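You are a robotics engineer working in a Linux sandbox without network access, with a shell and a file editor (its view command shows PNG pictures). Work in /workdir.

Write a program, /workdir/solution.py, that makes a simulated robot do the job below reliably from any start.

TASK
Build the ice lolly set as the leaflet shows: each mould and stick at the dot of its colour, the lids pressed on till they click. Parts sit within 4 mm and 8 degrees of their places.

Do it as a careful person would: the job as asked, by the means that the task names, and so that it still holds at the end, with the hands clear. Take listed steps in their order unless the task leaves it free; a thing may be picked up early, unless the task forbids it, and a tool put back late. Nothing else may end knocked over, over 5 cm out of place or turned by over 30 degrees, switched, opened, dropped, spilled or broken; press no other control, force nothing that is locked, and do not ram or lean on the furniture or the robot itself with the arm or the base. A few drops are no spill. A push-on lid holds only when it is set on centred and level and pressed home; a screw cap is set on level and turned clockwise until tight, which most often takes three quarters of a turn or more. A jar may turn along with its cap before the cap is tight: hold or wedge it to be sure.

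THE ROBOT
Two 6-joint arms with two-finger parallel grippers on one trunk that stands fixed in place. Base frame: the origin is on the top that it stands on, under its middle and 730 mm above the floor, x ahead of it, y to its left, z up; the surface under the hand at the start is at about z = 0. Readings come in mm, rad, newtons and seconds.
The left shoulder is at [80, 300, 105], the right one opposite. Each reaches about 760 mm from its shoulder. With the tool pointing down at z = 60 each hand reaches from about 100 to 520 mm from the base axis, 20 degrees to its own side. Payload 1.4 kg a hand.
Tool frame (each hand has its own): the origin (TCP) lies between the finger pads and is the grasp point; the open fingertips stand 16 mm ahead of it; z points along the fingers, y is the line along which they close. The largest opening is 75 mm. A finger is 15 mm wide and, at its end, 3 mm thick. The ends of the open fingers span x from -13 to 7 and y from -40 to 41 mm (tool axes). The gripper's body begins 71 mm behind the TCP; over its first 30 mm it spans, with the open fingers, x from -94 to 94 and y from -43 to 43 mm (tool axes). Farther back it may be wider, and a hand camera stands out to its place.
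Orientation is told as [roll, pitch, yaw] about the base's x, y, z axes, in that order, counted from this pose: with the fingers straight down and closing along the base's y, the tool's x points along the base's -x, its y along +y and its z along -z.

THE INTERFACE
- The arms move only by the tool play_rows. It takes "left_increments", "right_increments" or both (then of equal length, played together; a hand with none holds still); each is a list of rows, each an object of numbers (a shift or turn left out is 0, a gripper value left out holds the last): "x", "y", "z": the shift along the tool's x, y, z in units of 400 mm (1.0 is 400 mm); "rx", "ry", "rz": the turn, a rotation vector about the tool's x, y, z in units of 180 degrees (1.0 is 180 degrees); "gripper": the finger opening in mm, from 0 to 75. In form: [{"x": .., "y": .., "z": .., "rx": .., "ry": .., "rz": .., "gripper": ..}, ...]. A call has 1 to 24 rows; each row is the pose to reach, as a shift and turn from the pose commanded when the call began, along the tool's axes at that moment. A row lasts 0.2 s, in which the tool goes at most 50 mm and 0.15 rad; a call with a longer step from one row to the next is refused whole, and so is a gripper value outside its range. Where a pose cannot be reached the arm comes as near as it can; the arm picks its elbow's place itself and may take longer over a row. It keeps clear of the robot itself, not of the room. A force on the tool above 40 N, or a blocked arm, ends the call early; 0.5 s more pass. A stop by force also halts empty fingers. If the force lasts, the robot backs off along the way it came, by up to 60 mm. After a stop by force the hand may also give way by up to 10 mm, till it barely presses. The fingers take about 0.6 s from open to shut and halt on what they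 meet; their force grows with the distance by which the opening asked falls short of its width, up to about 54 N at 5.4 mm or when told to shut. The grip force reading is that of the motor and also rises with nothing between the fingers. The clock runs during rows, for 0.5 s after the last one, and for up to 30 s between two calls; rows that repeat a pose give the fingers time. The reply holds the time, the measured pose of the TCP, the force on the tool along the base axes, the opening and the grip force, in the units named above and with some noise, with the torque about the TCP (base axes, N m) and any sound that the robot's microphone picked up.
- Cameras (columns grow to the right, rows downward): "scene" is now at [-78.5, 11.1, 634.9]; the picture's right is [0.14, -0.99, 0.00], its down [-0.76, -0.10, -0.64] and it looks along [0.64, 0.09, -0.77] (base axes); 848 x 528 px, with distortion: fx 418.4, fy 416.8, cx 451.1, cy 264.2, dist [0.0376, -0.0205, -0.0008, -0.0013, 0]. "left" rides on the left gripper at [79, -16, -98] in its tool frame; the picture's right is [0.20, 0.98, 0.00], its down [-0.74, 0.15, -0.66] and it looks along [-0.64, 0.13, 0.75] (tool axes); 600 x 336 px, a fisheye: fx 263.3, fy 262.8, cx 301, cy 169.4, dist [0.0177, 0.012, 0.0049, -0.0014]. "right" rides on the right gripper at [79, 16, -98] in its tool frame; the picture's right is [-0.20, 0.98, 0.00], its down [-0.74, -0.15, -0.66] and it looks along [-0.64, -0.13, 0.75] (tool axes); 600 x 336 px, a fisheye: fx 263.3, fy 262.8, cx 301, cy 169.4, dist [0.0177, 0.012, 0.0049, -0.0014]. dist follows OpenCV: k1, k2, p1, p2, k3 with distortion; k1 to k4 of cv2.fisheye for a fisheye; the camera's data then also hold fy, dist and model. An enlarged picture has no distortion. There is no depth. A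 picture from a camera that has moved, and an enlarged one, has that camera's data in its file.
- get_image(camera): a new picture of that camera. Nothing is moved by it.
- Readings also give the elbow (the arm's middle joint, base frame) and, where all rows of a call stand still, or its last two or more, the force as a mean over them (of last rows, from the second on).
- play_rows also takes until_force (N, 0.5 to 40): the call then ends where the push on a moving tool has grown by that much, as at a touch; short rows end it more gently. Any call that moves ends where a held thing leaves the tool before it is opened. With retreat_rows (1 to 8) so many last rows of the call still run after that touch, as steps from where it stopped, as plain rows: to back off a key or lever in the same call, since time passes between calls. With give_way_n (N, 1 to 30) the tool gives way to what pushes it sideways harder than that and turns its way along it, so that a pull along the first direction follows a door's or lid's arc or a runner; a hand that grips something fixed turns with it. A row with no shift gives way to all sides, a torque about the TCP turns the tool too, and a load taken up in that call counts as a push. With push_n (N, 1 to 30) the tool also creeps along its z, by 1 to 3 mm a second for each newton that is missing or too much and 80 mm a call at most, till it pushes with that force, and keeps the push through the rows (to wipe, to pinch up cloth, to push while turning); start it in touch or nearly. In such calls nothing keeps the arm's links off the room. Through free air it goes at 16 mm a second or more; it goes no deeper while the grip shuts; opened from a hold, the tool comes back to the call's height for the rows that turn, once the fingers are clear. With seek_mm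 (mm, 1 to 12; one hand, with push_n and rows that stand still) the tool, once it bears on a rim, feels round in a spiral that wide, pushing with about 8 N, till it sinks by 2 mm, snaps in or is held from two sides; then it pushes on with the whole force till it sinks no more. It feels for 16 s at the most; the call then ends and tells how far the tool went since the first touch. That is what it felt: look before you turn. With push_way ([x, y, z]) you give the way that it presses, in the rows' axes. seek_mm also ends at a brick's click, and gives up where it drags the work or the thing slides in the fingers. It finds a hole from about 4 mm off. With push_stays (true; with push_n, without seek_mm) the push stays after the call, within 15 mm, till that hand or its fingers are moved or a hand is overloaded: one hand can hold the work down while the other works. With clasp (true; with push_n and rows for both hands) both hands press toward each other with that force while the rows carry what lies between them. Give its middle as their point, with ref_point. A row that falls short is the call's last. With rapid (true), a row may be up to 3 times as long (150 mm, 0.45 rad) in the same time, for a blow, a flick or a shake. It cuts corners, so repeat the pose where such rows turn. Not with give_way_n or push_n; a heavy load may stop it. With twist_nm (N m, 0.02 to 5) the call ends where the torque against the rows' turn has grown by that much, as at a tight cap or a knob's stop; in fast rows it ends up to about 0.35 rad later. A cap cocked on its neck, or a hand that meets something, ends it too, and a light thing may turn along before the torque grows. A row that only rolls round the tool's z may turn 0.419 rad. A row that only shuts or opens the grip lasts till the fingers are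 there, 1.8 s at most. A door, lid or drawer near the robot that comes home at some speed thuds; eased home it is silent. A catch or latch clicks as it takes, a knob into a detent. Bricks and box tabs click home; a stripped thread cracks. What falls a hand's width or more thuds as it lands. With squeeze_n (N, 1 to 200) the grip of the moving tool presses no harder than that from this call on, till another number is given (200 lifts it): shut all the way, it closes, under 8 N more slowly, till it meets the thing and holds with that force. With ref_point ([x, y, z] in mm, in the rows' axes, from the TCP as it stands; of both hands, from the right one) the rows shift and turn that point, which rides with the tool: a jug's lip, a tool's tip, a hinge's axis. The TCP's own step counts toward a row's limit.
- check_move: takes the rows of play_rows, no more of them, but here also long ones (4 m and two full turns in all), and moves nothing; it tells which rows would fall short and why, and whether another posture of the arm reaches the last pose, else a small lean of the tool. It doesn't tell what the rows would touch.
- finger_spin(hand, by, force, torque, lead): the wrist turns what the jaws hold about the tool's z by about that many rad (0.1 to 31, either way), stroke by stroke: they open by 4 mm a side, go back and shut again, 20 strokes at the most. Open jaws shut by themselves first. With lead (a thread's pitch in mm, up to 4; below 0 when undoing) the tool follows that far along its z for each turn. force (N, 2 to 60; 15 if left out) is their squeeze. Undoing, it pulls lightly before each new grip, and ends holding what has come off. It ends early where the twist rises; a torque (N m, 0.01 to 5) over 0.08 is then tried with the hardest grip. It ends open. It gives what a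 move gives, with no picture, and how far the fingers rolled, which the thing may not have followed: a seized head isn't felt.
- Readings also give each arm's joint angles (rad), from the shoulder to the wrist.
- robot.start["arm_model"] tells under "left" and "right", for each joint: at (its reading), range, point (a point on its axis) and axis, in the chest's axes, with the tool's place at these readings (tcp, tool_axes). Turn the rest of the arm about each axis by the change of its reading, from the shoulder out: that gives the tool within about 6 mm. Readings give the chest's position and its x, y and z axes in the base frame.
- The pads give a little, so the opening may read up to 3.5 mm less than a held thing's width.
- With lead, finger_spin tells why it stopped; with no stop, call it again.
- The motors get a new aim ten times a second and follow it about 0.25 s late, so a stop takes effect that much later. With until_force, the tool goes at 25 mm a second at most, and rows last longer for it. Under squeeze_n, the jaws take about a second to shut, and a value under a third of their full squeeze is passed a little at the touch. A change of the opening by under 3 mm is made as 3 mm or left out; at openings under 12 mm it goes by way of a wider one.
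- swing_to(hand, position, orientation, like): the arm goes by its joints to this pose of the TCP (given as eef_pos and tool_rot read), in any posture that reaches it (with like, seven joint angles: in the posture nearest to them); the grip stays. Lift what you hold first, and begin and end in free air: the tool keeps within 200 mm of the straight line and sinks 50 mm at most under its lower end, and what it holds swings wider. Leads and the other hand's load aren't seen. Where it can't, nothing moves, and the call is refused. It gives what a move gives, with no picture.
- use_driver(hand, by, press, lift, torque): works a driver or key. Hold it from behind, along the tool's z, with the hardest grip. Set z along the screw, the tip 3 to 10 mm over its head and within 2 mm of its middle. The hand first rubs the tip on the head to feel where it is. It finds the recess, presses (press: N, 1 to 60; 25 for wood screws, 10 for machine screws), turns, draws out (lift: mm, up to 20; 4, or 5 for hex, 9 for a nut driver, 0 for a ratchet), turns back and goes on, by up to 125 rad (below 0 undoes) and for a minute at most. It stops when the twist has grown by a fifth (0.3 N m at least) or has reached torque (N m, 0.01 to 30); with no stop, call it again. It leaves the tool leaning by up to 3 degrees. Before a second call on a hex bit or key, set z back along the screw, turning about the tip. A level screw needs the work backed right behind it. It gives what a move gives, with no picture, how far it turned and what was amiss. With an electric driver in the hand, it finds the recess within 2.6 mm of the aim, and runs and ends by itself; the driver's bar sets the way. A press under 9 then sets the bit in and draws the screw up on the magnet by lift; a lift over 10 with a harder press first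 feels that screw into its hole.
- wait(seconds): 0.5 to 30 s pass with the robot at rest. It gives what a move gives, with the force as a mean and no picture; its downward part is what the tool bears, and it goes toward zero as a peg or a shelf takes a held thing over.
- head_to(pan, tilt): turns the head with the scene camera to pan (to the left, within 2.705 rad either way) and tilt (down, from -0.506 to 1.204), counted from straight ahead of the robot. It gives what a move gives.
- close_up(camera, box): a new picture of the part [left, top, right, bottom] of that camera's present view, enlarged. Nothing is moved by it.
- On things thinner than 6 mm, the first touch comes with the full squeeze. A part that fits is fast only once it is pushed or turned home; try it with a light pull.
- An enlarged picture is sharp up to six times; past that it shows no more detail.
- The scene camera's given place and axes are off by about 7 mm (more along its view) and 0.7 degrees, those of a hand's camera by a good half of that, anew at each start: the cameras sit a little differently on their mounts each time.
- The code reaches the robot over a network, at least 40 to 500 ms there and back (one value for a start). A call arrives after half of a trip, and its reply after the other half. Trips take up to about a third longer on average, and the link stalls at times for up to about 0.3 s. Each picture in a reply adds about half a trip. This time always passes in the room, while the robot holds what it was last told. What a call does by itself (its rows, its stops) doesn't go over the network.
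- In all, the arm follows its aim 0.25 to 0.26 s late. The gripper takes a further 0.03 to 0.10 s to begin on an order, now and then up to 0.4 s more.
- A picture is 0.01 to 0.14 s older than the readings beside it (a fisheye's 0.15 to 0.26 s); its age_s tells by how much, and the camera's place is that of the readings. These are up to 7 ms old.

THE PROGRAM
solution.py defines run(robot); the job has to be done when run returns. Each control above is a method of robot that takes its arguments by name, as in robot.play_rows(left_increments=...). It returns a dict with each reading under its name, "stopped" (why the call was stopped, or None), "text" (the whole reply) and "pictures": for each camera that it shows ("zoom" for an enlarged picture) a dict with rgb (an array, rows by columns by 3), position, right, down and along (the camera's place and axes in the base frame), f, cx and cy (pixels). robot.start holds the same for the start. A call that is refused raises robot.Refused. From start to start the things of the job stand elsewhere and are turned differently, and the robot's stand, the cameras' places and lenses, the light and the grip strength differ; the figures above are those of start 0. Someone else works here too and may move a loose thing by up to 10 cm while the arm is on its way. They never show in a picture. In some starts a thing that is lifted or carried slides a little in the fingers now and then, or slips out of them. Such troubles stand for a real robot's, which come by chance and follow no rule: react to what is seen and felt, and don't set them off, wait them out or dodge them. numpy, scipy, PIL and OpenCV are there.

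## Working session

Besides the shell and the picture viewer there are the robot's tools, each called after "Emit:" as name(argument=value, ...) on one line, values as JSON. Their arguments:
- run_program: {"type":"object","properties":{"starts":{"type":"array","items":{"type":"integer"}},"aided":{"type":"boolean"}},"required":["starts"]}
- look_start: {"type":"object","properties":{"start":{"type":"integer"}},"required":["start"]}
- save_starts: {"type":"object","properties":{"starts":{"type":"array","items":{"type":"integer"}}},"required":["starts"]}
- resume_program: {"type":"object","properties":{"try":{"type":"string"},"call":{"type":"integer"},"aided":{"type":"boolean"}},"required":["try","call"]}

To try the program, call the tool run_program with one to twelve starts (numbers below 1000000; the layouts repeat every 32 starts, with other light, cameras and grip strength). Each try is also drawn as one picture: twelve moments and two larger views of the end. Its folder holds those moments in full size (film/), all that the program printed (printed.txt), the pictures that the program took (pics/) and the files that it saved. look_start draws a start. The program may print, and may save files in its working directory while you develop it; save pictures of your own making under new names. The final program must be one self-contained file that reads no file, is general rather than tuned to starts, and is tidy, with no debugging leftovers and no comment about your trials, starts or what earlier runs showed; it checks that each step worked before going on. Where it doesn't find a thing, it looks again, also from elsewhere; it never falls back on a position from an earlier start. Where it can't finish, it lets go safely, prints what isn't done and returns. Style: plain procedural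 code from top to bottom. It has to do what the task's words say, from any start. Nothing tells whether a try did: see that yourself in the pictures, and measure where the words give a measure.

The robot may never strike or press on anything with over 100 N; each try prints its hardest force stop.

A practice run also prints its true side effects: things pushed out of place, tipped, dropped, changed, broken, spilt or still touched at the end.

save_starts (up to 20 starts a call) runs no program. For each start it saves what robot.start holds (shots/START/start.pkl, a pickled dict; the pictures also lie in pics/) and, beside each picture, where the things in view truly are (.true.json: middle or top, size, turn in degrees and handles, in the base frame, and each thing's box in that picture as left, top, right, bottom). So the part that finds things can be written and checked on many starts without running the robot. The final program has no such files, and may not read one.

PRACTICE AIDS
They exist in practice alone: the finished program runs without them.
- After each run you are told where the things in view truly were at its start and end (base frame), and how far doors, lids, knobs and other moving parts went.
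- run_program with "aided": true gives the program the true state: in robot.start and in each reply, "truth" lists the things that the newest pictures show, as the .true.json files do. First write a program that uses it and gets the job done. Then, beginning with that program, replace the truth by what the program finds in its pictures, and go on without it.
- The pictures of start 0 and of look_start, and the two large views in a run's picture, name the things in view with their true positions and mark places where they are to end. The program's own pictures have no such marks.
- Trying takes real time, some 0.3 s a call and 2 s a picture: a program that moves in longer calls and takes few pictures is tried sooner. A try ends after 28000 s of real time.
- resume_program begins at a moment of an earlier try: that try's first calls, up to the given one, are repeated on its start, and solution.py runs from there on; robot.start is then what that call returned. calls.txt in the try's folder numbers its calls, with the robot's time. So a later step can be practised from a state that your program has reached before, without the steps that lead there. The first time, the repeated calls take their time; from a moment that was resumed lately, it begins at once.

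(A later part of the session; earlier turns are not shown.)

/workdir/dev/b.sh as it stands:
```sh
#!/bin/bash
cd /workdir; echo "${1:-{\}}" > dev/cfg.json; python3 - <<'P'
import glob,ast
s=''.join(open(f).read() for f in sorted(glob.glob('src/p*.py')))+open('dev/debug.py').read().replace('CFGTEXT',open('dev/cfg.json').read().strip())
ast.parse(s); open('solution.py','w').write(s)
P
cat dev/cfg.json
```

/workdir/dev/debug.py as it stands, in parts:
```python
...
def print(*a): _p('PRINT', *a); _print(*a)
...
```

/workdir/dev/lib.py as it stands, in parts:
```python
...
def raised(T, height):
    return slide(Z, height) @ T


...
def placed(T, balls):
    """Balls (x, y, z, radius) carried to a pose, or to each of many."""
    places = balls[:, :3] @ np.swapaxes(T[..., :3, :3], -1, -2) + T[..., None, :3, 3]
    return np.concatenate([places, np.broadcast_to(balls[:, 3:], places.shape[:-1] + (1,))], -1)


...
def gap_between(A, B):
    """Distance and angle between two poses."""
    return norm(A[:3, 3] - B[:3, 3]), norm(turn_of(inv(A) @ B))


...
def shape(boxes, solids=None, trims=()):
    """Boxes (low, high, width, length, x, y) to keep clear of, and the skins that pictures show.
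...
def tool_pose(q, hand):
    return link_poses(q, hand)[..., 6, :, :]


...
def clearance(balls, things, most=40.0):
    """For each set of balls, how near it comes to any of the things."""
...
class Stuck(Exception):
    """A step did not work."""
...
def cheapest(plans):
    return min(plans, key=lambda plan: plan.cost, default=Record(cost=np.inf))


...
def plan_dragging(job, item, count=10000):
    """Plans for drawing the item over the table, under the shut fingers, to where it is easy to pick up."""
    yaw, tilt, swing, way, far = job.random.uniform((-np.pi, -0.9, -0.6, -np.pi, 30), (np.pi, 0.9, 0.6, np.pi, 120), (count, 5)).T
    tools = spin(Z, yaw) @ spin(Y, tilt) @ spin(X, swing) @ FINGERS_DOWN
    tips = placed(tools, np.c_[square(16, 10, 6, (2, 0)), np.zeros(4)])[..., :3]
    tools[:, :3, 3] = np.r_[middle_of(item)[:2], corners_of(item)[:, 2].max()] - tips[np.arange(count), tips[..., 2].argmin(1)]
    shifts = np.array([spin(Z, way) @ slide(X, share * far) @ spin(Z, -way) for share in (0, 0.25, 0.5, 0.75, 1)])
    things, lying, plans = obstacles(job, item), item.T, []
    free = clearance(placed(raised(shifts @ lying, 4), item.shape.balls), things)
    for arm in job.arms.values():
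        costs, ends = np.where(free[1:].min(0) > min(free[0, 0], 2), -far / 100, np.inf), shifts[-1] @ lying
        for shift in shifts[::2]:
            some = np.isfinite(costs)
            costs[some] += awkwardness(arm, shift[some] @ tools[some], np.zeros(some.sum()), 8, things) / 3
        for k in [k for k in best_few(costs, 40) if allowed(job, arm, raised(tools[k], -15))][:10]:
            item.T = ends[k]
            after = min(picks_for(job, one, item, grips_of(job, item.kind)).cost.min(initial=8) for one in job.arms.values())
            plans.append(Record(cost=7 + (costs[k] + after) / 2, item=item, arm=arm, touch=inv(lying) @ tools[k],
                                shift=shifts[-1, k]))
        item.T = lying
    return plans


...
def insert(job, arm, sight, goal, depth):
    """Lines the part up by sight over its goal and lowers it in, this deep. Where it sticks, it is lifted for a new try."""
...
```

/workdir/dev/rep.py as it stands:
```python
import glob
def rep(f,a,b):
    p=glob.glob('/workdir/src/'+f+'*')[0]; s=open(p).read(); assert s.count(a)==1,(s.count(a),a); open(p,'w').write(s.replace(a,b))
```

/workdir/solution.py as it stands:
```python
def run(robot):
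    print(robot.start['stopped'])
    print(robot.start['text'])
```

```bash
cd /workdir; for f in 048_start84 048_start86 048_start92 048_start93; do echo == $f; grep -B3 -A6 "press 31" runs/$f/log.txt | cut -c1-170; done; grep -c "press 22" runs/04[89]_*/log.txt runs/052_*/log.txt | awk -F: '{s+=$2} END {print s}'; grep -h "press 22" runs/04[89]_*/log.txt runs/052_*/log.txt | cut -c1-100 | head -60
```

```text
== 048_start84
[415 445s 474r]     settle (0.6, 7) x 1 z 111.1 left [-0.1 -0.1 -1.2] 0.4deg F [-4.6  2.9 -1.5]
[418 450s 478r]     press 8 moved [-0.8 -0.1 -0.2] high 2.3 clicks 0
[420 456s 484r]     press 22 moved [-0.3 -0.2 -0.6] high 1.7 clicks 0
[422 464s 493r]     press 31 moved [-0.1 -0.9 -0.6] high 1.2 clicks 0
[424 471s 500r]    TEXT ['stopped in row 6 (left hand): the arm was blocked; the commanded pose is now the measured one']
[424 471s 500r] FAILED white lid [383.6 -74.7  87.7] yaw -107.6 tilt 2.1 m 0.55/179 off [ 6.2 -2.8 -0.8]
[424 471s 500r] PRINT Trying again: the left arm was stopped: stopped in row 6 (left hand): the arm was blocked; the commanded pose is now the measured one
[428 474s 504r]   look see_held hand [ 2.1 -2.1  0.9 -0.  -0.  -0. ] | [-3.2  0.2  1.9  0.3  6.4 -0.3] | lid 0.53/158
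[429 477s 507r]     route left 18 gaps 24 21 21 [-0.7  0.7  1.   1.4 -0.2  2. ]
[432 479s 511r]   stand [-0.2 -0.7  0.   0.  -0.  -0.3] 0.20
--
[446 488s 521r]     settle (0.6, 7) x 7 z 107.8 left [ 1.4 -1.   3.9] 0.5deg F [ 1.3 -0.4 -0.4]
[449 492s 524r]     press 8 moved [ 0.2  0.8 -0.7] high 1.0 clicks 0
[451 498s 530r]     press 22 moved [ 3.3 -0.2 -1.2] high -0.3 clicks 0
[453 506s 537r]     press 31 moved [ 0.  -0.3 -0.4] high -0.7 clicks 0
[454 512s 543r]    TEXT ['stopped in row 24 (left hand): the arm was blocked; the commanded pose is now the measured one']
[454 512s 543r] FAILED white lid [390.8 -75.2  89.2] yaw -107.4 tilt 2.4 m 0.60/176 off [4.7 4.6 0.7]
[454 512s 543r] PRINT Trying again: the left arm was stopped: stopped in row 24 (left hand): the arm was blocked; the commanded pose is now the measured one
[458 514s 549r]   look see_held hand [ 2.9 -1.1  1.   0.  -0.1  0. ] | [ 0.6 -0.1 -0.9  1.5  0.5  0.9] | lid 0.95/148
[459 516s 549r]     route left 3 gaps 23 23 24 [-0.7  0.7  0.9  1.4 -0.2  2. ]
[462 517s 552r]   stand [-0.1  0.9  0.   0.  -0.   0.4] 0.22
== 048_start86
[512 584s 609r]     settle (0.6, 7) x 5 z 115.3 left [-0.5 -0.1  0.2] 0.1deg F [-1.3  0.1  0.1]
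[515 589s 613r]     press 8 moved [-0.1 -0.6  0.1] high 0.5 clicks 3
[517 594s 619r]     press 22 moved [-0.1 -0.5 -0.6] high -0.1 clicks 3
[519 601s 627r]     press 31 moved [-0.4 -1.3 -0.9] high -1.0 clicks 3
[522 611s 638r]     press 40 moved [-0.1 -1.  -0.5] high -1.5 clicks 3
[525 612s 643r]   look aim hand [ 0.3 -1.3  0.2  0.3  0.1 -0. ] | [ 0.7 -0.3 -4.   0.3 10.   0.2] [-0.1 -0.   0.   0.   0.  -0. ] | lid 0.97/179 base 0.51/412 deck 0.96/6
[526 615s 644r]     settle (2, 2) x 1 z 123.3 left [0.9 0.2 2. ] 0.1deg F [-2.4  1.1 -0.6]
[529 618s 646r]     settle (1.2, 3) x 3 z 114.3 left [ 1.  -0.1  0.6] 0.1deg F [-0.8  0.1 -0.8]
[531 618s 648r]   look aim hand [ 1.2 -0.8  1.4 -0.1 -0.2  0.1] | [-0.2  0.1  0.4 -0.  -0.2  0. ] [ 0.1 -0.1 -0.   0.   0.  -0. ] | lid 0.90/182 base 0.52/453 deck 0.99/5
[535 622s 651r]     settle (0.6, 7) x 4 z 111.7 left [-0.1 -0.2 -1.2] 0.2deg F [-0.1 -0.4  0.9]
== 048_start92
[416 516s 522r]     settle (0.6, 7) x 7 z 112.6 left [ 0.4 -0.1  0.3] 0.2deg F [ 0.1 -0.7 -0.5]
[419 520s 525r]     press 8 moved [-0.3  0.1 -0.3] high 2.7 clicks 1
[421 526s 531r]     press 22 moved [-0.8 -1.1 -0.3] high 2.3 clicks 1
[423 535s 540r]     press 31 moved [-0.5 -0.9 -0.6] high 1.7 clicks 1
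[425 542s 548r]    TEXT ['stopped in row 5 (left hand): the arm was blocked; the commanded pose is now the measured one']
[425 542s 548r] FAILED white lid [374.2 -21.   89.8] yaw -101.0 tilt 2.2 m 0.62/161 off [ 7.8 -2.5  1.3]
[425 542s 548r] PRINT Trying again: the left arm was stopped: stopped in row 5 (left hand): the arm was blocked; the commanded pose is now the measured one
[429 545s 553r]   look see_held hand [ 0.5 -0.2  0.9 -0.1 -0.1  0. ] | [-0.3 -0.2 -3.6  0.2 13.8  0.2] | lid 0.98/179
[430 546s 554r]     route left 8 gaps 30 21 21 [-0.6  0.5  1.3  1.3 -0.3  2. ]
[433 548s 558r]   stand [-0.1 -0.5  0.   0.  -0.  -0. ] 0.51
== 048_start93
[509 602s 629r]     press 8 moved [-0.9 -0.6 -0.3] high 2.8 clicks 0
[511 608s 636r]     press 22 moved [-1.4 -1.  -0.7] high 2.0 clicks 0
[512 613s 642r]    TEXT ['heard: snap']
[513 616s 644r]     press 31 moved [-1.3 -3.1 -2.2] high -0.2 clicks 1
[514 617s 645r]     fingers 57.0 -> 56.9 0.0
[517 618s 647r]   look place hand [-0.4 -0.7 -0.8  0.1  0.1 -0.1] | [-1.5  0.1  0.4 -1.1 -0.3 -0.1] | lid 0.86/216 mould 0.96/47
[517 618s 647r] PLACED white lid [410.4 -79.5  88.9] yaw -91.1 tilt 1.2 m 0.86/216 off [-1.1 -3.4  0.4]
[519 618s 649r] PLAN white lid [339.5 218.   16.5] yaw -0.2 tilt 0.0 m 0.95/230 x 20 left cost 3.7 skew 0 tilt 28 ['48 [-6.9  0.  19. ] [ 0.5  0.  -0.9]'] 
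[519 618s 649r]     route right 59 gaps 35 35 79 [ 0.  -0.6  1.2  1.4  0.   0. ]
[520 625s 651r]     route left 43 gaps 80 17 17 [-0.4 -0.2  2.3  0.6  0.2  0.3]
169
[420 456s 484r]     press 22 moved [-0.3 -0.2 -0.6] high 1.7 clicks 0
[451 498s 530r]     press 22 moved [ 3.3 -0.2 -1.2] high -0.3 clicks 0
[553 616s 659r]     press 22 moved [-0.5 -0.8 -0.9] high 0.5 clicks 1
[602 667s 715r]     press 22 moved [-0.9  1.1 -1.3] high -1.6 clicks 2
[666 728s 786r]     press 22 moved [-0.6  1.4 -1.2] high -0.3 clicks 3
[703 765s 825r]     press 22 moved [-1.   0.  -1.8] high 0.2 clicks 4
[734 798s 861r]     press 22 moved [-0.2  0.1 -2. ] high -0.3 clicks 5
[420 521s 519r]     press 22 moved [-0.2  0.5 -1.7] high -1.5 clicks 1
[467 574s 575r]     press 22 moved [ 0.4  0.  -1.8] high -0.9 clicks 2
[498 612s 610r]     press 22 moved [-0.3  0.8 -1.9] high -1.3 clicks 3
[535 654s 655r]     press 22 moved [-0.   0.1 -1.5] high -0.8 clicks 4
[569 699s 702r]     press 22 moved [-0.2  0.2 -1.8] high -0.1 clicks 5
[402 465s 484r]     press 22 moved [-0.8 -0.5 -1.4] high -0.4 clicks 1
[437 505s 522r]     press 22 moved [-0.1  0.5 -1.6] high -0.3 clicks 2
[476 548s 571r]     press 22 moved [ 0.5  0.  -1.3] high 0.2 clicks 3
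[517 594s 619r]     press 22 moved [-0.1 -0.5 -0.6] high -0.1 clicks 3
[540 631s 659r]     press 22 moved [ 0.2  1.1 -1.4] high -0.7 clicks 4
[601 695s 730r]     press 22 moved [-0.4  0.6 -1.1] high 0.8 clicks 5
[423 466s 498r]     press 22 moved [-0.  -0.1 -1.7] high 0.4 clicks 1
[456 504s 539r]     press 22 moved [-0.6  0.5 -1. ] high -0.4 clicks 2
[487 539s 576r]     press 22 moved [-0.9  0.  -1.4] high -0.2 clicks 3
[521 576s 617r]     press 22 moved [-0.4  0.7 -1.2] high -0.2 clicks 4
[558 616s 657r]     press 22 moved [-0.9  1.8 -2. ] high -1.5 clicks 5
[379 500s 477r]     press 22 moved [-0.6 -0.6 -1.6] high -0.2 clicks 1
[418 554s 527r]     press 22 moved [-0.3  0.1 -1.7] high -0.8 clicks 2
[457 602s 571r]     press 22 moved [-0.3  0.2 -1.2] high -0.5 clicks 3
[489 642s 612r]     press 22 moved [-0.6  0.1 -1.7] high -1.1 clicks 4
[535 696s 665r]     press 22 moved [-0.2  0.1 -1.6] high -0.2 clicks 5
[383 502s 483r]     press 22 moved [-0.  -0.6 -1. ] high -0.1 clicks 1
[422 553s 528r]     press 22 moved [-0.2  1.1 -1.2] high -0.1 clicks 2
[462 605s 575r]     press 22 moved [ 0.   0.1 -1. ] high -0.3 clicks 3
[504 667s 627r]     press 22 moved [-0.   0.4 -1.6] high -0.6 clicks 4
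[540 719s 685r]     press 22 moved [-0.7  0.2 -1.4] high -0.4 clicks 5
[392 530s 499r]     press 22 moved [-0.1 -0.2 -1.1] high -0.3 clicks 1
[425 576s 539r]     press 22 moved [-0.1  0.1 -1.5] high -0.4 clicks 2
[456 619s 582r]     press 22 moved [-1.2 -0.2 -1.8] high -0.6 clicks 3
[495 665s 628r]     press 22 moved [-0.2  0.1 -1.4] high 0.0 clicks 4
[530 713s 672r]     press 22 moved [-0.8  0.2 -1.1] high 0.2 clicks 5
[959 752s 802r]     press 22 moved [ 0.2 -0.3 -1.7] high -1.6 clicks 1
[995 791s 841r]     press 22 moved [ 0.1  0.2 -1.3] high -0.4 clicks 2
[1030 829s 885r]     press 22 moved [ 0.7  0.4 -2.4] high -1.2 clicks 3
[1062 862s 923r]     press 22 moved [ 0.7  0.1 -0.7] high -0.4 clicks 4
[1172 977s 1071r]     press 22 moved [-0.2  0.2 -0.9] high -0.2 clicks 5
[380 467s 480r]     press 22 moved [-0.3 -0.6 -1.2] high 0.7 clicks 1
[421 526s 531r]     press 22 moved [-0.8 -1.1 -0.3] high 2.3 clicks 1
[445 564s 574r]     press 22 moved [-0.2  0.8 -1.4] high -1.3 clicks 2
[488 610s 626r]     press 22 moved [ 0.7 -0.2 -1.5] high -0.9 clicks 3
[523 649s 667r]     press 22 moved [ 0.3 -0.1 -1.4] high 0.0 clicks 4
[555 686s 705r]     press 22 moved [ 0.5  1.7 -1.1] high -0.4 clicks 5
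[511 608s 636r]     press 22 moved [-1.4 -1.  -0.7] high 2.0 clicks 0
[553 665s 688r]     press 22 moved [ 0.4  0.  -1.2] high -1.3 clicks 2
[592 711s 734r]     press 22 moved [-0.  -0.3 -1.2] high -0.6 clicks 3
[627 754s 780r]     press 22 moved [ 0.5  0.2 -1.3] high -0.7 clicks 4
[734 848s 869r]     press 22 moved [-0.2  0.5 -1.9] high -1.5 clicks 5
[431 475s 509r]     press 22 moved [-0.3  0.4 -1.4] high -0.1 clicks 1
[469 515s 550r]     press 22 moved [ 0.1  0.4 -1.6] high -0.8 clicks 2
[503 555s 592r]     press 22 moved [-0.3  0.5 -1.3] high -0.2 clicks 3
[535 584s 626r]     press 22 moved [ 0.4 -0.1 -0.7] high 0.0 clicks 4
[632 658s 708r]     press 22 moved [-0.7  0.5 -1.7] high -0.3 clicks 5
[449 489s 522r]     press 22 moved [-0.1 -1.  -1.4] high 0.2 clicks 1
```

```bash
cd /workdir; awk -F'[][ ]' '$2>=590 && $2<=760' runs/052_start129/log.txt | cut -c1-200
```

```text
[593 920s 806r]   look leave hand [-0.4  0.6  0.2 -0.1 -0.   0. ] | [1.7 2.4 0.2 0.4 0.4 9.4] | lid 0.98/339
[595 920s 817r] PLAN white lid [152.9 227.5   7.7] yaw -209.3 tilt 0.5 m 0.98/339 x -100 right cost 7.1 skew 18 tilt 41 ['48 [-9.9  0.  19.1] [ 0.6  0.  -0.8]'] 
[595 920s 817r]     route right 72 gaps 1 1 28 [1.3 0.8 1.  1.  0.6 0.9]
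[599 938s 823r]     settle (3, 2) x 2 z 56.2 left [-4.3 -2.9 -7.3] 0.6deg F [0.9 3.1 0.4]
[601 938s 825r]   look come_to hand [ 0.7  1.  -2.2  0.1 -0.   0. ] | [-0.1 -0.   0.4  0.4  0.3  0.1] | lid 0.87/314
[604 944s 827r]     settle (1.5, 3) x 3 z 43.5 left [-3.  -2.6 -0.6] 0.2deg F [0.7 1.2 0.4]
[608 949s 829r]     settle (1.1, 4) x 4 z 19.5 left [-3.1 -3.7 -5.5] 0.8deg F [0.9 2.4 0.4]
[608 949s 829r] PRINT Trying again: something is in the way of the white lid
[610 952s 830r]     route right 85 gaps 24 24 27 [ 0.  -0.6  1.2  1.4  0.   0. ]
[614 961s 841r] PLAN white lid [152.9 227.5   8.1] yaw -209.2 tilt 1.1 m 0.87/314 x -100 right cost 7.2 skew 17 tilt 40 ['48 [-9.3  0.  18.9] [ 0.6  0.  -0.8]'] 
[614 961s 841r]     route right 85 gaps 30 27 27 [1.3 0.9 0.9 1.  0.6 0.9]
[618 977s 846r]     settle (3, 2) x 2 z 56.3 left [-3.5 -2.7 -3.7] 0.4deg F [2.8 6.  0.6]
[620 977s 848r]   look come_to hand [ 0.3  1.  -2.9  0.  -0.  -0. ] | [-0.2 -0.1  0.4 -0.1  0.1  0. ] | lid 0.83/299
[623 982s 850r]     settle (1.5, 3) x 3 z 43.7 left [-3.4 -3.1 -4.8] 0.5deg F [1.6 4.3 0.3]
[627 987s 852r]     settle (1.1, 4) x 4 z 19.7 left [-3.4 -3.9 -5.4] 1.0deg F [-1.3 -2.4 -0.2]
[627 987s 852r] PRINT Trying again: something is in the way of the white lid
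[629 991s 853r]     route right 86 gaps 22 22 27 [ 0.  -0.6  1.2  1.4  0.   0. ]
[633 999s 864r] PLAN white lid [152.7 227.3   8.5] yaw -209.2 tilt 1.0 m 0.83/299 x -100 right cost 6.4 skew 12 tilt 42 ['48 [-8.8  0.  17.5] [ 0.7  0.  -0.8]'] 
[633 999s 864r]     route right 87 gaps 29 29 30 [1.2 0.9 0.8 1.1 0.7 1.1]
[637 1016s 869r]     settle (3, 2) x 2 z 55.3 left [-2.9 -2.5 -2.8] 0.2deg F [2.4 5.5 1.7]
[639 1016s 872r]   look come_to hand [-0.2  1.  -2.7  0.  -0.  -0. ] | [-0.1 -0.1  0.3 -0.1 -0.1  0. ] | lid 0.86/307
[642 1021s 873r]     settle (1.5, 3) x 3 z 42.7 left [-2.7 -2.3 -1.1] 0.1deg F [ 0.5  0.2 -1.2]
[646 1026s 876r]     settle (1.1, 4) x 4 z 18.7 left [-3.4 -4.2 -8.3] 0.9deg F [0.8 2.9 1. ]
[646 1026s 876r] PRINT Trying again: something is in the way of the white lid
[648 1030s 877r]     route right 88 gaps 27 27 27 [ 0.  -0.6  1.2  1.4  0.   0. ]
[652 1038s 889r] PLAN white lid [152.7 227.2   8.8] yaw -209.2 tilt 0.9 m 0.86/307 x -100 right cost 7.0 skew 16 tilt 36 ['48 [-8.2  0.  18.7] [ 0.6  0.  -0.8]'] 
[652 1038s 889r]     route right 86 gaps 30 21 21 [1.3 0.9 0.8 1.1 0.5 1. ]
[656 1055s 895r]     settle (3, 2) x 2 z 56.9 left [-2.3 -1.9  0.7] 0.2deg F [2.9 8.3 0.6]
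[658 1055s 897r]   look come_to hand [-0.2  0.7 -0.7  0.2 -0.1  0. ] | [-0.2 -0.   0.3  0.3  0.2 -0.2] | lid 0.97/309
[661 1060s 899r]     settle (1.5, 3) x 3 z 44.2 left [-2.3 -3.4 -2.6] 0.4deg F [1.4 5.8 1.8]
[665 1066s 901r]     settle (1.1, 4) x 4 z 20.2 left [-2.2 -2.8 -3.4] 0.4deg F [1.4 5.4 0. ]
[666 1068s 902r]     fingers 0 45 -> 47.1 43.7
[669 1070s 906r]   look see_held hand [ 0.4  0.4 -0.   0.  -0.  -0. ] | [-6.8  0.9  4.5  0.8  1.6  0.3] | lid 0.78/229
[669 1070s 907r]     route right 37 gaps 14 14 22 [0.9 0.6 1.  1.  0.5 0.7]
[672 1076s 913r]   stand [ 0.  -0.1  0.  -0.   0.  -0. ] 0.24
[674 1076s 916r]   look aim hand [ 0.3  1.2 -0.8 -0.  -0.2 -0.1] | [ 0.1  0.1 -0.2  0.   0.2  0. ] [ 0.1  0.  -0.   0.   0.   0.1] | lid 0.67/232 base 0.23/253 frame 0.89/60 deck 0.97/403 mould 0.65/5
[676 1082s 918r]     settle (2, 2) x 2 z 122.3 left [-1.6 -1.5  2.3] 0.6deg F [ 1.2  1.6 -0.7]
[679 1085s 920r]     settle (1.2, 3) x 3 z 113.3 left [-2.3 -2.4 -3.2] 0.1deg F [2.2 3.9 0.6]
[681 1085s 923r]   look aim hand [-0.7  0.4 -0.6 -0.1 -0.1  0.1] | [-0.   0.  -0.1 -0.  -0.   0. ] [-0.  0.  0.  0.  0. -0.] | lid 0.77/235 base 0.26/296 frame 1.00/26 deck 0.99/386 mould 0.50/57 moul
[688 1095s 928r]     settle (0.6, 7) x 7 z 110.2 left [-1.8 -2.8 -3.2] 0.2deg F [2.7 4.5 1. ]
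[691 1101s 933r]     press 8 moved [4.  3.1 7.5] high 12.6 clicks 4
[694 1103s 937r]   look aim hand [ 0.2 -0.4  0.2  0.   0.  -0. ] | [-0.  -0.   0.   0.1 -0.  -0. ] [-0.1  0.  -0.   0.  -0.   0. ] | lid 0.69/226 base 0.25/273 frame 0.88/61 deck 0.97/401 mould 0.69/6
[696 1107s 939r]     settle (2, 2) x 2 z 122.2 left [-2.6 -2.1 -2.2] 0.2deg F [0.6 1.8 1. ]
[699 1111s 941r]     settle (1.2, 3) x 3 z 113.2 left [-2.5 -1.8 -2.3] 0.1deg F [3.4 3.9 0.6]
[701 1111s 944r]   look aim hand [ 0.1  0.1  0.1 -0.  -0.  -0. ] | [ 0.1  0.   0.  -0.   0.1 -0. ] [ 0. -0. -0. -0. -0.  0.] | lid 0.74/227 base 0.24/307 frame 0.87/22 deck 0.99/388 mould 0.60/54 moul
[708 1121s 950r]     settle (0.6, 7) x 7 z 110.2 left [-3.  -2.2 -3.2] 0.3deg F [3.1 2.9 0.9]
[711 1127s 955r]     press 8 moved [2.  0.2 2.6] high 8.1 clicks 4
[714 1128s 959r]   look aim hand [ 0.3 -0.   0.9  0.2 -0.1 -0. ] | [-0.1 -0.   0.2 -0.1 -0.2 -0.1] [-0. -0. -0.  0. -0. -0.] | lid 0.68/229 base 0.26/248 frame 0.88/59 deck 0.96/417 mould 0.67/63 moul
[716 1133s 961r]     settle (2, 2) x 2 z 122.3 left [-3.6 -2.1 -4.9] 0.8deg F [2.  2.7 0.6]
[719 1137s 964r]     settle (1.2, 3) x 3 z 113.3 left [-3.6 -2.1 -4.6] 0.6deg F [3.5 3.3 1.2]
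[721 1137s 967r]   look aim hand [ 0.1  0.3  0.2 -0.  -0.1  0. ] | [-0.1 -0.   0.1  0.   0.1 -0. ] [ 0.   0.1 -0.   0.  -0.  -0. ] | lid 0.74/231 base 0.24/296 frame 0.84/30 deck 0.98/391 mould 0.56/5
[728 1147s 972r]     settle (0.6, 7) x 7 z 110.3 left [-3.6 -2.4 -6.4] 0.6deg F [1.1 1.4 0.4]
[731 1153s 977r]     press 8 moved [1.3 0.8 3.7] high 8.7 clicks 4
[732 1154s 978r] FAILED white lid [325.3 132.8 116.7] yaw -258.9 tilt 0.3 m 0.74/231 off [-1.3  2.7 28.2]
[732 1154s 978r] PRINT Trying again: the white lid does not go in
[735 1156s 981r]   look see_held hand [ 0.2 -0.5  0.2  0.  -0.   0. ] | [-0.4 -0.3  0.7  0.  -0.3 -0. ] | lid 0.69/234
[735 1156s 988r]     route right 31 gaps 25 25 47 [ 1.3  0.   2.1  0.4 -0.2 -0.2]
[739 1170s 995r]     settle (1.5, 3) x 3 z 27.6 left [-1.6 -1.1 -1.2] 0.3deg F [1.2 3.1 0.1]
[742 1174s 998r]     settle (1, 3) x 3 z 19.6 left [-2.3 -4.  -3.7] 0.7deg F [0.3 2.7 0.9]
[743 1175s 998r]     fingers 57.0 -> 56.9 0.2
[746 1177s 1001r]   look leave hand [-1.6 -0.2 -2.2 -0.   0.   0. ] | [ 0.5  2.7  0.3  0.4  0.2 -0. ] | lid 0.72/237
[748 1177s 1004r] PLAN white lid [176.3  65.    7.7] yaw 58.5 tilt 0.5 m 0.72/237 x -100 left cost 2.4 skew 0 tilt 11 ['48 [ 4.   0.  20.1] [-0.2  0.  -1. ]'] 
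[748 1177s 1004r]     route right 59 gaps 37 27 27 [ 0.  -0.6  1.2  1.4  0.   0. ]
[749 1186s 1006r]     route left 59 gaps 25 25 34 [-1.2 -0.1  2.1  1.  -0.2 -0.9]
[751 1192s 1009r]     settle (3, 2) x 1 z 57.4 left [ 0.6 -1.3  0.4] 0.3deg F [-1.1  1.1  1.3]
[753 1192s 1011r]   look come_to hand [-0.4  1.2 -0.2  0.  -0.  -0.1] | [ 2.9  0.1 -0.  -0.1  0.2  0.9] | lid 0.01/194
[753 1192s 1012r] FORGET come_to white lid [180.7  68.6   7.7] yaw 49.7 tilt 5.0 m 0.05/197
[753 1192s 1012r] PRINT Trying again: the white lid is not where it was
[754 1195s 1013r]     route left 59 gaps 40 29 29 [ 0.  -0.6  1.2  1.4  0.   0. ]
[758 1200s 1018r]   stand [-0.  -0.1  0.   0.  -0.   0. ] 0.24
```

```bash
cd /workdir; cp -r src src_bak8; python3 - <<'P'
import sys; sys.path.insert(0,'dev')
from rep import rep
rep('p6','''def swing(job, arm):
    """Rows count from the commanded pose, which a stop leaves unknown. This commands it outright, where that can be done.
''','''def lose_track(job, why):
    """After a stop the robot commands both arms to about where they stand."""
    for arm in job.arms.values():
        arm.command, arm.astray = arm.q, True
    raise Stuck(why)


def swing(job, arm):
    """Rows count from the commanded pose, which a stop leaves unknown. This commands it outright, where that can be done.
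''')
rep('p6','''            arm.command, arm.astray = arm.q, True
            raise Stuck(f"the {arm.hand} arm was stopped: {reply['stopped'] or 'out of reach'}")
''','''            lose_track(job, f"the {arm.hand} arm was stopped: {reply['stopped'] or 'out of reach'}")
''')
rep('p6','''    if np.abs(way[-1] - arm.angles).max() < 0.7 * DEG:
''','''    if gap_between(arm.T, arm.fix @ tool_pose(way[-1], arm.hand))[0] > 28:
        lose_track(job, f"the {arm.hand} arm is not where it was sent")
    if np.abs(way[-1] - arm.angles).max() < 0.7 * DEG:
''')
rep('p8','for force in (8, 22, 31, 40):','for force in (8, 22, 31):')
P
grep -h "settle" runs/04[89]_*/log.txt runs/052_*/log.txt | python3 -c "
import sys,re,numpy as np
v=[]
for l in sys.stdin:
    m=re.search(r'left \[([^\]]*)\]',l)
    if m: v.append((np.linalg.norm(np.array(m.group(1).split(),float)),l.strip()))
v.sort(reverse=True)
print(len(v))
for a,l in v[:15]: print(round(a,1),l)
"; grep -B1 -A14 "PLAN DRAG" runs/052_start137/log.txt | cut -c1-200 | head -60; grep -h "PLAN DRAG" runs/04*/log.txt runs/05*/log.txt | cut -c1-150
```

```text
6225
128.7 [409 656s 604r]     settle (1.2, 3) x 3 z 112.3 left [ -23.2   22.2 -124.6] 27.4deg F [-1.3  3.4 -2.3]
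126.7 [406 644s 596r]     settle (2, 2) x 2 z 121.3 left [ -20.1   20.7 -123.4] 27.3deg F [-1.   1.3 -0.4]
23.1 [862 925s 1002r]     settle (1.2, 2) x 2 z 108.6 left [-17.7   0.5 -14.8] 3.6deg F [1.4 0.  8.7]
16.3 [351 472s 447r]     settle (1.2, 2) x 2 z 78.8 left [ -4.    2.3 -15.6] 2.6deg F [-3.4  0.9  6.3]
15.8 [1093 1650s 1373r]     settle (1.2, 2) x 2 z 118.0 left [ -6.3  -2.4 -14.3] 2.1deg F [0.8 0.7 8.6]
15.6 [1214 1796s 1509r]     settle (1.2, 2) x 2 z 118.0 left [ -5.5  -1.9 -14.5] 1.8deg F [ 0.7 -0.8  7.5]
15.6 [1191 1768s 1484r]     settle (1.2, 2) x 2 z 118.0 left [ -5.4  -2.3 -14.4] 1.6deg F [-0.9 -0.6  6.9]
15.4 [1116 1678s 1399r]     settle (1.2, 2) x 2 z 118.0 left [ -5.1  -2.  -14.4] 1.9deg F [ 1.9  1.5 10.7]
15.3 [604 831s 825r]     settle (1.2, 2) x 2 z 110.1 left [ -3.3   0.1 -14.9] 1.6deg F [-0.5  1.1 12.8]
15.2 [1018 1560s 1299r]     settle (1.2, 2) x 2 z 117.9 left [ -5.3  -1.2 -14.2] 1.9deg F [ 0.5 -0.4  6.2]
15.1 [1168 1740s 1458r]     settle (1.2, 2) x 2 z 118.0 left [ -4.5  -2.1 -14.3] 1.6deg F [0.5 0.7 9. ]
15.0 [1139 1706s 1424r]     settle (1.2, 2) x 2 z 118.0 left [ -4.8  -1.5 -14.1] 1.6deg F [ 0.4  0.1 10.3]
14.8 [1041 1588s 1324r]     settle (1.2, 2) x 2 z 118.0 left [ -4.6  -0.7 -14.1] 1.5deg F [-0.2 -0.5  9.2]
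14.7 [1064 1616s 1339r]     settle (1.2, 2) x 2 z 118.0 left [ -4.8  -2.  -13.7] 1.6deg F [-4.1 -2.8  3.6]
11.2 [114 148s 146r]     settle (1.2, 2) x 2 z 54.3 left [ -0.1  -0.3 -11.2] 0.4deg F [-0.6 -1.6  6. ]
[547 752s 727r]     route left 34 gaps 34 28 28 [ 0.  -0.6  1.2  1.4  0.   0. ]
[588 759s 738r] PLAN DRAG white lid [651.5 323.8   7.5] yaw 66.4 tilt 0.0 m 0.99/214 left 8.443547839797851 [-74.7  62.7] [ 58.7 -30.4 -75. ]
[588 759s 738r]     route left 59 gaps 28 1 1 [ 0.1  0.9  0.8  0.8 -0.4 -0.6]
[590 782s 740r]     settle (3, 2) x 1 z 68.8 left [0.5 1.9 1.5] 0.3deg F [4.7 1.3 1.7]
[592 782s 742r]   look come_to hand [ 1.3 -0.4  2.7 -0.  -0.3  0. ] | [-0.  -0.  -0.1  0.   0.1 -0.1] | lid 0.98/372
[594 786s 743r]     settle (1.5, 3) x 2 z 55.8 left [-0.2  0.6 -2.7] 0.1deg F [-6.3 -1.3 -1. ]
[595 788s 743r]     settle (1.2, 3) x 1 z 36.8 left [-0.5  0.6 -1.5] 0.3deg F [0.4 0.  2.5]
[598 792s 745r]     press 3 moved [-3.  -0.2 -3.9] high None clicks 4
[603 800s 750r]   look leave hand [-0.  -0.8  1.1 -0.  -0.  -0. ] | [-0.2  0.2 -0.  -0.  -0.  -0. ] | lid 0.00/277
[603 800s 750r] FORGET leave white lid [576.6 386.7   7.5] yaw 66.3 tilt 0.0 m 0.00/277
[604 800s 751r]     route left 52 gaps 19 19 28 [ 0.  -0.6  1.2  1.4  0.   0. ]
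[607 807s 755r]   stand [ 0.  -0.   0.   0.   0.  -0.1] 0.25
[611 807s 763r] survey ('scene',) missing [('white', ['lid'])]
[612 807s 765r] PRINT Trying again: no lid can be taken hold of
[616 816s 768r]   stand [-0. -0.  0.  0.  0.  0.] 0.25
[620 816s 777r] survey ('scene',) missing [('white', ['lid'])]
[558 0s 5r] PLAN DRAG white lid [154.7 316.    7.5] yaw -218.0 tilt 0.0 m 1.00/164 right 7.966631864386667 [-18.8 -93.3] [  0.8  70.3 -71.1]
[575 639s 25r] PLAN DRAG white lid [154.3 315.1   8.1] yaw -217.9 tilt 0.8 m 0.95/329 right 7.558311414208731 [  34.6 -114.2] [  1.6  68.3 -73.1]
[569 610s 8r] PLAN DRAG white lid [154.7 316.    7.5] yaw -218.0 tilt 0.0 m 1.00/164 right 8.215064519722029 [ 13.1 -93.5] [-34.9  72.2 -59.8]
[1045 1035s 1080r] PLAN DRAG purple stick [ 130.3 -193.1    4.5] yaw -47.1 tilt 87.5 m 0.78/256 left 7.694265395885138 [ 35.  100.7] [  5.5 -48.3 -87.
[396 388s 428r] PLAN DRAG purple mould [266.3 479.2  38.9] yaw -30.9 tilt 13.8 m 0.80/263 left 6.77666800642415 [-53.4 -98.9] [ 22.4  32.4 -91.9]
[460 416s 460r] PLAN DRAG purple mould [224.1 447.1  10.6] yaw -129.4 tilt 87.0 m 0.96/266 left 7.78134379882635 [116.1  13.7] [ -9.4  51.1 -85.4]
[523 449s 492r] PLAN DRAG purple mould [233.2 445.4  10.6] yaw -129.9 tilt 87.0 m 0.96/261 left 7.734760124141564 [111.7  18.5] [ 10.6  41.8 -90.2]
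[586 478s 523r] PLAN DRAG purple mould [245.5 447.5  10.6] yaw -130.5 tilt 87.0 m 0.98/261 left 7.937339421458453 [94.8 13.3] [  4.   56.6 -82.4]
[650 508s 555r] PLAN DRAG purple mould [258.9 451.2  10.6] yaw -136.0 tilt 87.0 m 0.94/261 left 7.855212700248117 [98.6 14.4] [ 29.3  26.5 -91.9]
[713 538s 585r] PLAN DRAG purple mould [267.8 452.4  10.6] yaw -137.0 tilt 87.0 m 0.94/261 left 7.70340484367319 [109.7   6. ] [ -1.2  43.6 -90. ]
[776 568s 618r] PLAN DRAG purple mould [279.7 453.6  10.6] yaw -141.4 tilt 87.0 m 0.89/261 left 7.872310632847876 [119.8   3. ] [-21.   40.8 -88.9]
[839 598s 652r] PLAN DRAG purple mould [291.9 452.8  10.6] yaw -144.3 tilt 87.0 m 0.88/258 left 7.580932592356767 [115.8   3.2] [ 32.8  23.6 -91.5]
[674 764s 803r] PLAN DRAG white lid [640.2 268.5   7.5] yaw 83.4 tilt 0.0 m 0.96/201 left 8.313052591261844 [-76.7  74.1] [ 49.8  16.6 -85.1]
[582 593s 651r] PLAN DRAG white lid [620.7 268.4   7.5] yaw 38.8 tilt 0.0 m 0.97/255 left 8.137650079139528 [-42.1  74.4] [ 47.3 -26.2 -84.1]
[579 575s 620r] PLAN DRAG white lid [169.3 306.5   7.5] yaw -218.7 tilt 0.0 m 0.84/203 right 7.734412470354613 [ -41.2 -111.3] [ -5.2  75.2 -65.7]
[747 714s 790r] PLAN DRAG white lid [643.4 295.8   7.5] yaw 54.9 tilt 0.0 m 0.96/151 left 8.039164457976725 [-53.8  83.3] [ 50.6 -14.4 -85. ]
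[573 873s 785r] PLAN DRAG white lid [168.  305.7   7.5] yaw -218.7 tilt 0.0 m 0.84/205 right 8.12300834944166 [-16.4 -79.9] [ -4.4  70.3 -71. ]
[588 759s 738r] PLAN DRAG white lid [651.5 323.8   7.5] yaw 66.4 tilt 0.0 m 0.99/214 left 8.443547839797851 [-74.7  62.7] [ 58.7 -30.4 -75. ]
```

```bash
cd /workdir; python3 - <<'P'
import sys; sys.path.insert(0,'dev')
from rep import rep
rep('p7','''    free = clearance(placed(raised(shifts @ lying, 4), item.shape.balls), things)
    for arm in job.arms.values():
        costs, ends = np.where(free[1:].min(0) > min(free[0, 0], 2), -far / 100, np.inf), shifts[-1] @ lying
''','''    free = clearance(placed(raised(shifts @ lying, 4), item.shape.balls), things)
    wedged = (item.kind == "lid") & (np.abs(tools[:, :3, 1] @ lying[:3, 0]) > 0.55)     # along its slot, they would stick in it
    for arm in job.arms.values():
        costs, ends = np.where((free[1:].min(0) > min(free[0, 0], 2)) & ~wedged, -far / 100, np.inf), shifts[-1] @ lying
''')
P
cat dev/d1.py | head -40; cat dev/emu.py | head -60
```

```text
from emu import *
def load(k,d='jobs'):
    job=pickle.load(open(f'/workdir/tmp/{d}/{k}.pkl','rb'))
    for t in job.room+S.everything(job): t.shape=S.SHAPES[t.kind]
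    for a in job.arms.values(): a.doubt=0
    return job
if __name__=='__main__':
  for k in eval(sys.argv[1]):
    job=load(k,'jobs2'); t0=time.time(); out=[]; notes=[]
    while S.empty_seats(job):
        seats=S.empty_seats(job)
        try: p=S.choose(job,seats)
        except S.Stuck as e:
            kind,c,x=seats[0]; L=[t for t in S.loose_parts(job) if (t.kind,t.colour)==(kind,c)]
            if not L: notes.append(f'MISSING {c} {kind}'); job.parts.append(S.thing(kind,c,np.eye(4))); L=job.parts[-1:]
            else: notes.append('NONE '+say(L[0]))
            L[0].seat=x; L[0].T=S.drawn_pose(job,kind,x); out.append(kind[0]+'X'); continue
        if hasattr(p,'shift'): notes.append(f'DRAG {p.arm.hand} {p.cost:.1f} '+say(p.item)); p.item.T=p.shift@p.item.T; continue
        tag=('h' if p.meeting is not None else 't' if p.x is None else '')+(f's{np.degrees(S.gap_between(p.grip.tool,p.grip.coming)[1]):.0f}' if S.gap_between(p.grip.tool,p.grip.coming)[1]>0.01 else '')
        out.append(f'{p.item.kind[0]}{p.arm.hand[0].upper()}{p.cost:.1f}{tag}')
        if p.cost>7 or p.x is None: notes.append(f'{p.cost:.1f}{tag} '+say(p.item))
        x=p.x if p.x is not None else S.seat_for(job,p.item)
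        p.item.seat=x; p.item.T=S.drawn_pose(job,p.item.kind,x)
    print(k,' '.join(out),f'{time.time()-t0:.0f}s',flush=True)
    for n in notes: print('      ',n,flush=True)
import pickle,numpy as np,cv2,sys,time,os,json
os.system('cat /workdir/src/p*.py > /workdir/dev/lib.py') if not os.environ.get('NOBUILD') else 0
import lib as S, mont
np.set_printoptions(precision=1,suppress=True,linewidth=170)
class Emu:
    def __init__(s,run):
        s.L=pickle.load(open(run+'/log.pkl','rb')); s.start=s.L[0]['start']; s.wide=s.L[1]['pic']; s.tiles=[l['pic'] for l in s.L[4:]]; s.n=0
    def get_image(s,camera): return dict(pictures={camera:s.wide})
    def close_up(s,camera,box):
        s.n+=1; v=S.Record(lens=s.wide,T=np.eye(4)); r=S.sight_line(v,np.array([box[:2],box[2:]],float)); r=r[:,:2]/r[:,2:]
        f=min(848/(r[1,0]-r[0,0]),527/(r[1,1]-r[0,1])); c=np.array([424,263.5])-f*r.mean(0)
        u,w=np.meshgrid(np.arange(848.),np.arange(527.)); P=np.stack([(u-c[0])/f,(w-c[1])/f,u*0+1],-1)
        uv=S.project(v,P).astype(np.float32); out=ref=cv2.remap(s.wide['rgb'],uv[...,0],uv[...,1],cv2.INTER_CUBIC); best=np.zeros(u.shape)
        for t in s.tiles:
            uv=S.project(S.Record(lens=t),P).astype(np.float32); m=np.minimum(np.minimum(uv[...,0],846-uv[...,0]),np.minimum(uv[...,1],525-uv[...,1]))
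            if (m>best).any():
                im=cv2.remap(t['rgb'],uv[...,0],uv[...,1],cv2.INTER_CUBIC); g=ref[m>0].mean()/im[m>0].mean()
                out=np.where((m>best)[...,None],np.clip(im*g,0,255),out); best=np.maximum(m,best)
        return dict(pictures=dict(zoom=dict({k:s.wide[k] for k in('position','right','down','along')},rgb=out.astype(np.uint8),f=f,cx=c[0],cy=c[1])))
def newjob(e):
    job=S.Record(robot=e,arms={h:S.new_arm(e.start,h) for h in S.SIDE},white={},lenses={},scene_mount=np.eye(4),parts=[],fixtures=[],room=[S.thing('table',T=np.eye(4)),S.thing('trunk',T=np.eye(4))])
    for h,a in job.arms.items(): S.note_tool(a,S.read_tool(e.L[1]['r'],h))
    return job
def overlay(view,things,scale=1,scene=None):
    im=cv2.resize((255*np.clip(view.image/np.percentile(view.image,99.5),0,1)**.75).astype(np.uint8)[...,::-1],None,fx=scale,fy=scale,interpolation=cv2.INTER_CUBIC)
    for t in things:
        if len(t.shape.edges): P=S.edge_points(view,t,[x for x in scene or things if x.kind not in('wall','table','trunk')],3).uv
        else:
            for o in S.outlines(view,t) if t.kind not in('wall','table','trunk') else []: cv2.polylines(im,[np.int32(o*scale)],True,(255,255,0),1)
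            P=S.pixels(view,S.carry(t.T,np.outer(np.arange(-600,600,10),S.Y))) if t.kind=='wall' else []
        for u,v in P: cv2.circle(im,(int(((u+.5)*scale-.5)*16),int(((v+.5)*scale-.5)*16)),10,(0,0,255),-1,cv2.LINE_AA,4)
    return im
def tilt(t): return np.degrees(np.arccos(np.clip(t.T[2,2],-1,1)))
def say(t): return f"{t.colour} {t.kind} {S.middle_of(t)} yaw {np.degrees(S.heading(t.T[:3,1]))-90:.0f} tilt {tilt(t):.0f} m {getattr(t,'match',0):.2f} seen {getattr(t,'seen',0):.0f}"
import glob
def load_look(run,n):
    pre,pics,who=pickle.load(open(glob.glob(f'/workdir/runs/{run}*/dbg/{n:04d}.pkl')[0],'rb'))
    job,hand,points,targets,freedoms,a=pickle.loads(pre)
    for t in job.room+S.everything(job): t.shape=S.SHAPES[t.kind]
    it=iter(pics); job.robot=S.Record(close_up=lambda **k:dict(pictures=next(it)),get_image=lambda **k:dict(pictures=next(it)))
    return job,job.arms[hand],points,targets,freedoms,a
def read_pic(f):
    p=json.load(open(f[:-3]+'json')); p={k:(np.array(v) if isinstance(v,list) else v) for k,v in p.items()}; p['rgb']=cv2.imread(f)[...,::-1].copy(); return p
def load_job(run,n):
    job=pickle.load(open(glob.glob(f'/workdir/runs/{run}*/job_{n}.pkl')[0],'rb'))
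    for t in job.room+S.everything(job): t.shape=S.SHAPES[t.kind]
    return job
def why_not(job,item,hand,skew=S.UPRIGHT,top=12):
    arm=job.arms[hand]; g=S.grips_of(item.kind); tools=item.T@g.tools@skew
    ang=S.link_angles(arm,tools); room=S.joint_room(ang-arm.zero); rows=[]
    ok=np.flatnonzero((room>0.04)&(tools[:,2,2]<=0))
    obs=S.obstacles(job,item)
    for k in ok:
        parts=S.arm_parts(arm,arm.fix@S.link_poses(ang[k],hand),g.widths[k]+S.SPARE)[:5]
        G=np.array([[S.clearance(S.balls_of(p),[o]) for o in obs]+[4*S.clearance(S.balls_of(p),[item])-2] for p in parts])
        i,j=np.unravel_index(G.argmin(),G.shape)
        rows.append((G.min(),f"{parts[i].kind} vs {(obs+[item])[j].colour} {(obs+[item])[j].kind}",g.widths[k],g.tools[k][:3,3],np.round(tools[k][:3,2],2),np.round(ang[k],2),G.min(1)))
    rows.sort(key=lambda r:-r[0])
    print(len(ok),'reachable')
    for r in rows[:top]: print(f'{r[0]:.1f}',*r[1:])
```

```bash
cd /workdir; python3 - <<'P'
import sys; sys.path.insert(0,'dev')
from rep import rep
rep('p7','if wanted and cheapest(plans).cost > 10:','if wanted and cheapest(plans).cost > 12.5 - job.failures:')
P
dev/b.sh '{"resume":"/workdir/runs/052_start137/job_545.pkl","until":"stick"}'
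```

```text
{"resume":"/workdir/runs/052_start137/job_545.pkl","until":"stick"}
```

Emit:
resume_program(try="052_start137", call=545)

```text
start 137: the program ran to its end; ended at 868 s after 72 calls; force stops 0; side effects: none; picture: runs/055_start137/film.png
truly, at the start (base frame, mm): lolly stand base middle [380.0, 63.0, 13.0], turned -90.0 degrees; end frame middle [393.0, -276.0, 43.0], turned 7.0 degrees; end frame middle [457.0, -267.0, 43.0], turned 7.0 degrees; mould deck middle [351.0, -184.0, 24.0], turned 7.0 degrees; lolly mould middle [390.0, 418.0, 47.0], turned 0.0 degrees; lolly stick middle [443.0, 344.0, 58.0], turned 0.0 degrees; lolly mould middle [593.0, 417.0, 11.0], turned 171.0 degrees; lolly stick middle [337.0, 344.0, 58.0], turned 0.0 degrees; lolly mould middle [336.0, 418.0, 47.0], turned 0.0 degrees; lolly stick middle [499.0, 344.0, 58.0], turned 0.0 degrees; lolly mould middle [409.0, 481.0, 38.0], turned 116.0 degrees; lolly stick middle [391.0, 344.0, 58.0], turned 0.0 degrees; lolly mould middle [270.0, 468.0, 38.0], turned 128.0 degrees; lolly stick middle [283.0, 344.0, 58.0], turned 0.0 degrees; lolly filler middle [494.0, -55.0, 32.0], turned 151.0 degrees; drip lid middle [336.0, 266.0, 17.0], turned 0.0 degrees
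truly, at the end (base frame, mm): lolly stand base middle [380.0, 63.0, 13.0], turned -90.0 degrees; end frame middle [380.0, 195.0, 46.0], turned 90.0 degrees; end frame middle [379.0, -69.0, 46.0], turned 90.0 degrees; mould deck middle [379.0, 63.0, 65.0], turned -90.0 degrees; lolly mould middle [380.0, 162.0, 50.0], turned -90.0 degrees; lolly stick middle [443.0, 344.0, 58.0], turned 0.0 degrees; lolly mould middle [379.0, 123.0, 50.0], turned 90.0 degrees; lolly stick middle [336.0, 344.0, 58.0], turned 0.0 degrees; lolly mould middle [379.0, 83.0, 50.0], turned -90.0 degrees; lolly stick middle [498.0, 344.0, 58.0], turned 0.0 degrees; lolly mould middle [379.0, 44.0, 50.0], turned 90.0 degrees; lolly stick middle [390.0, 344.0, 58.0], turned 0.0 degrees; lolly mould middle [379.0, 3.0, 50.0], turned 90.0 degrees; lolly stick middle [283.0, 344.0, 58.0], turned 0.0 degrees; lolly filler middle [494.0, -55.0, 32.0], turned 151.0 degrees; drip lid middle [379.0, 3.0, 89.0], turned -90.0 degrees
seated 13 calls 617 real 472
```

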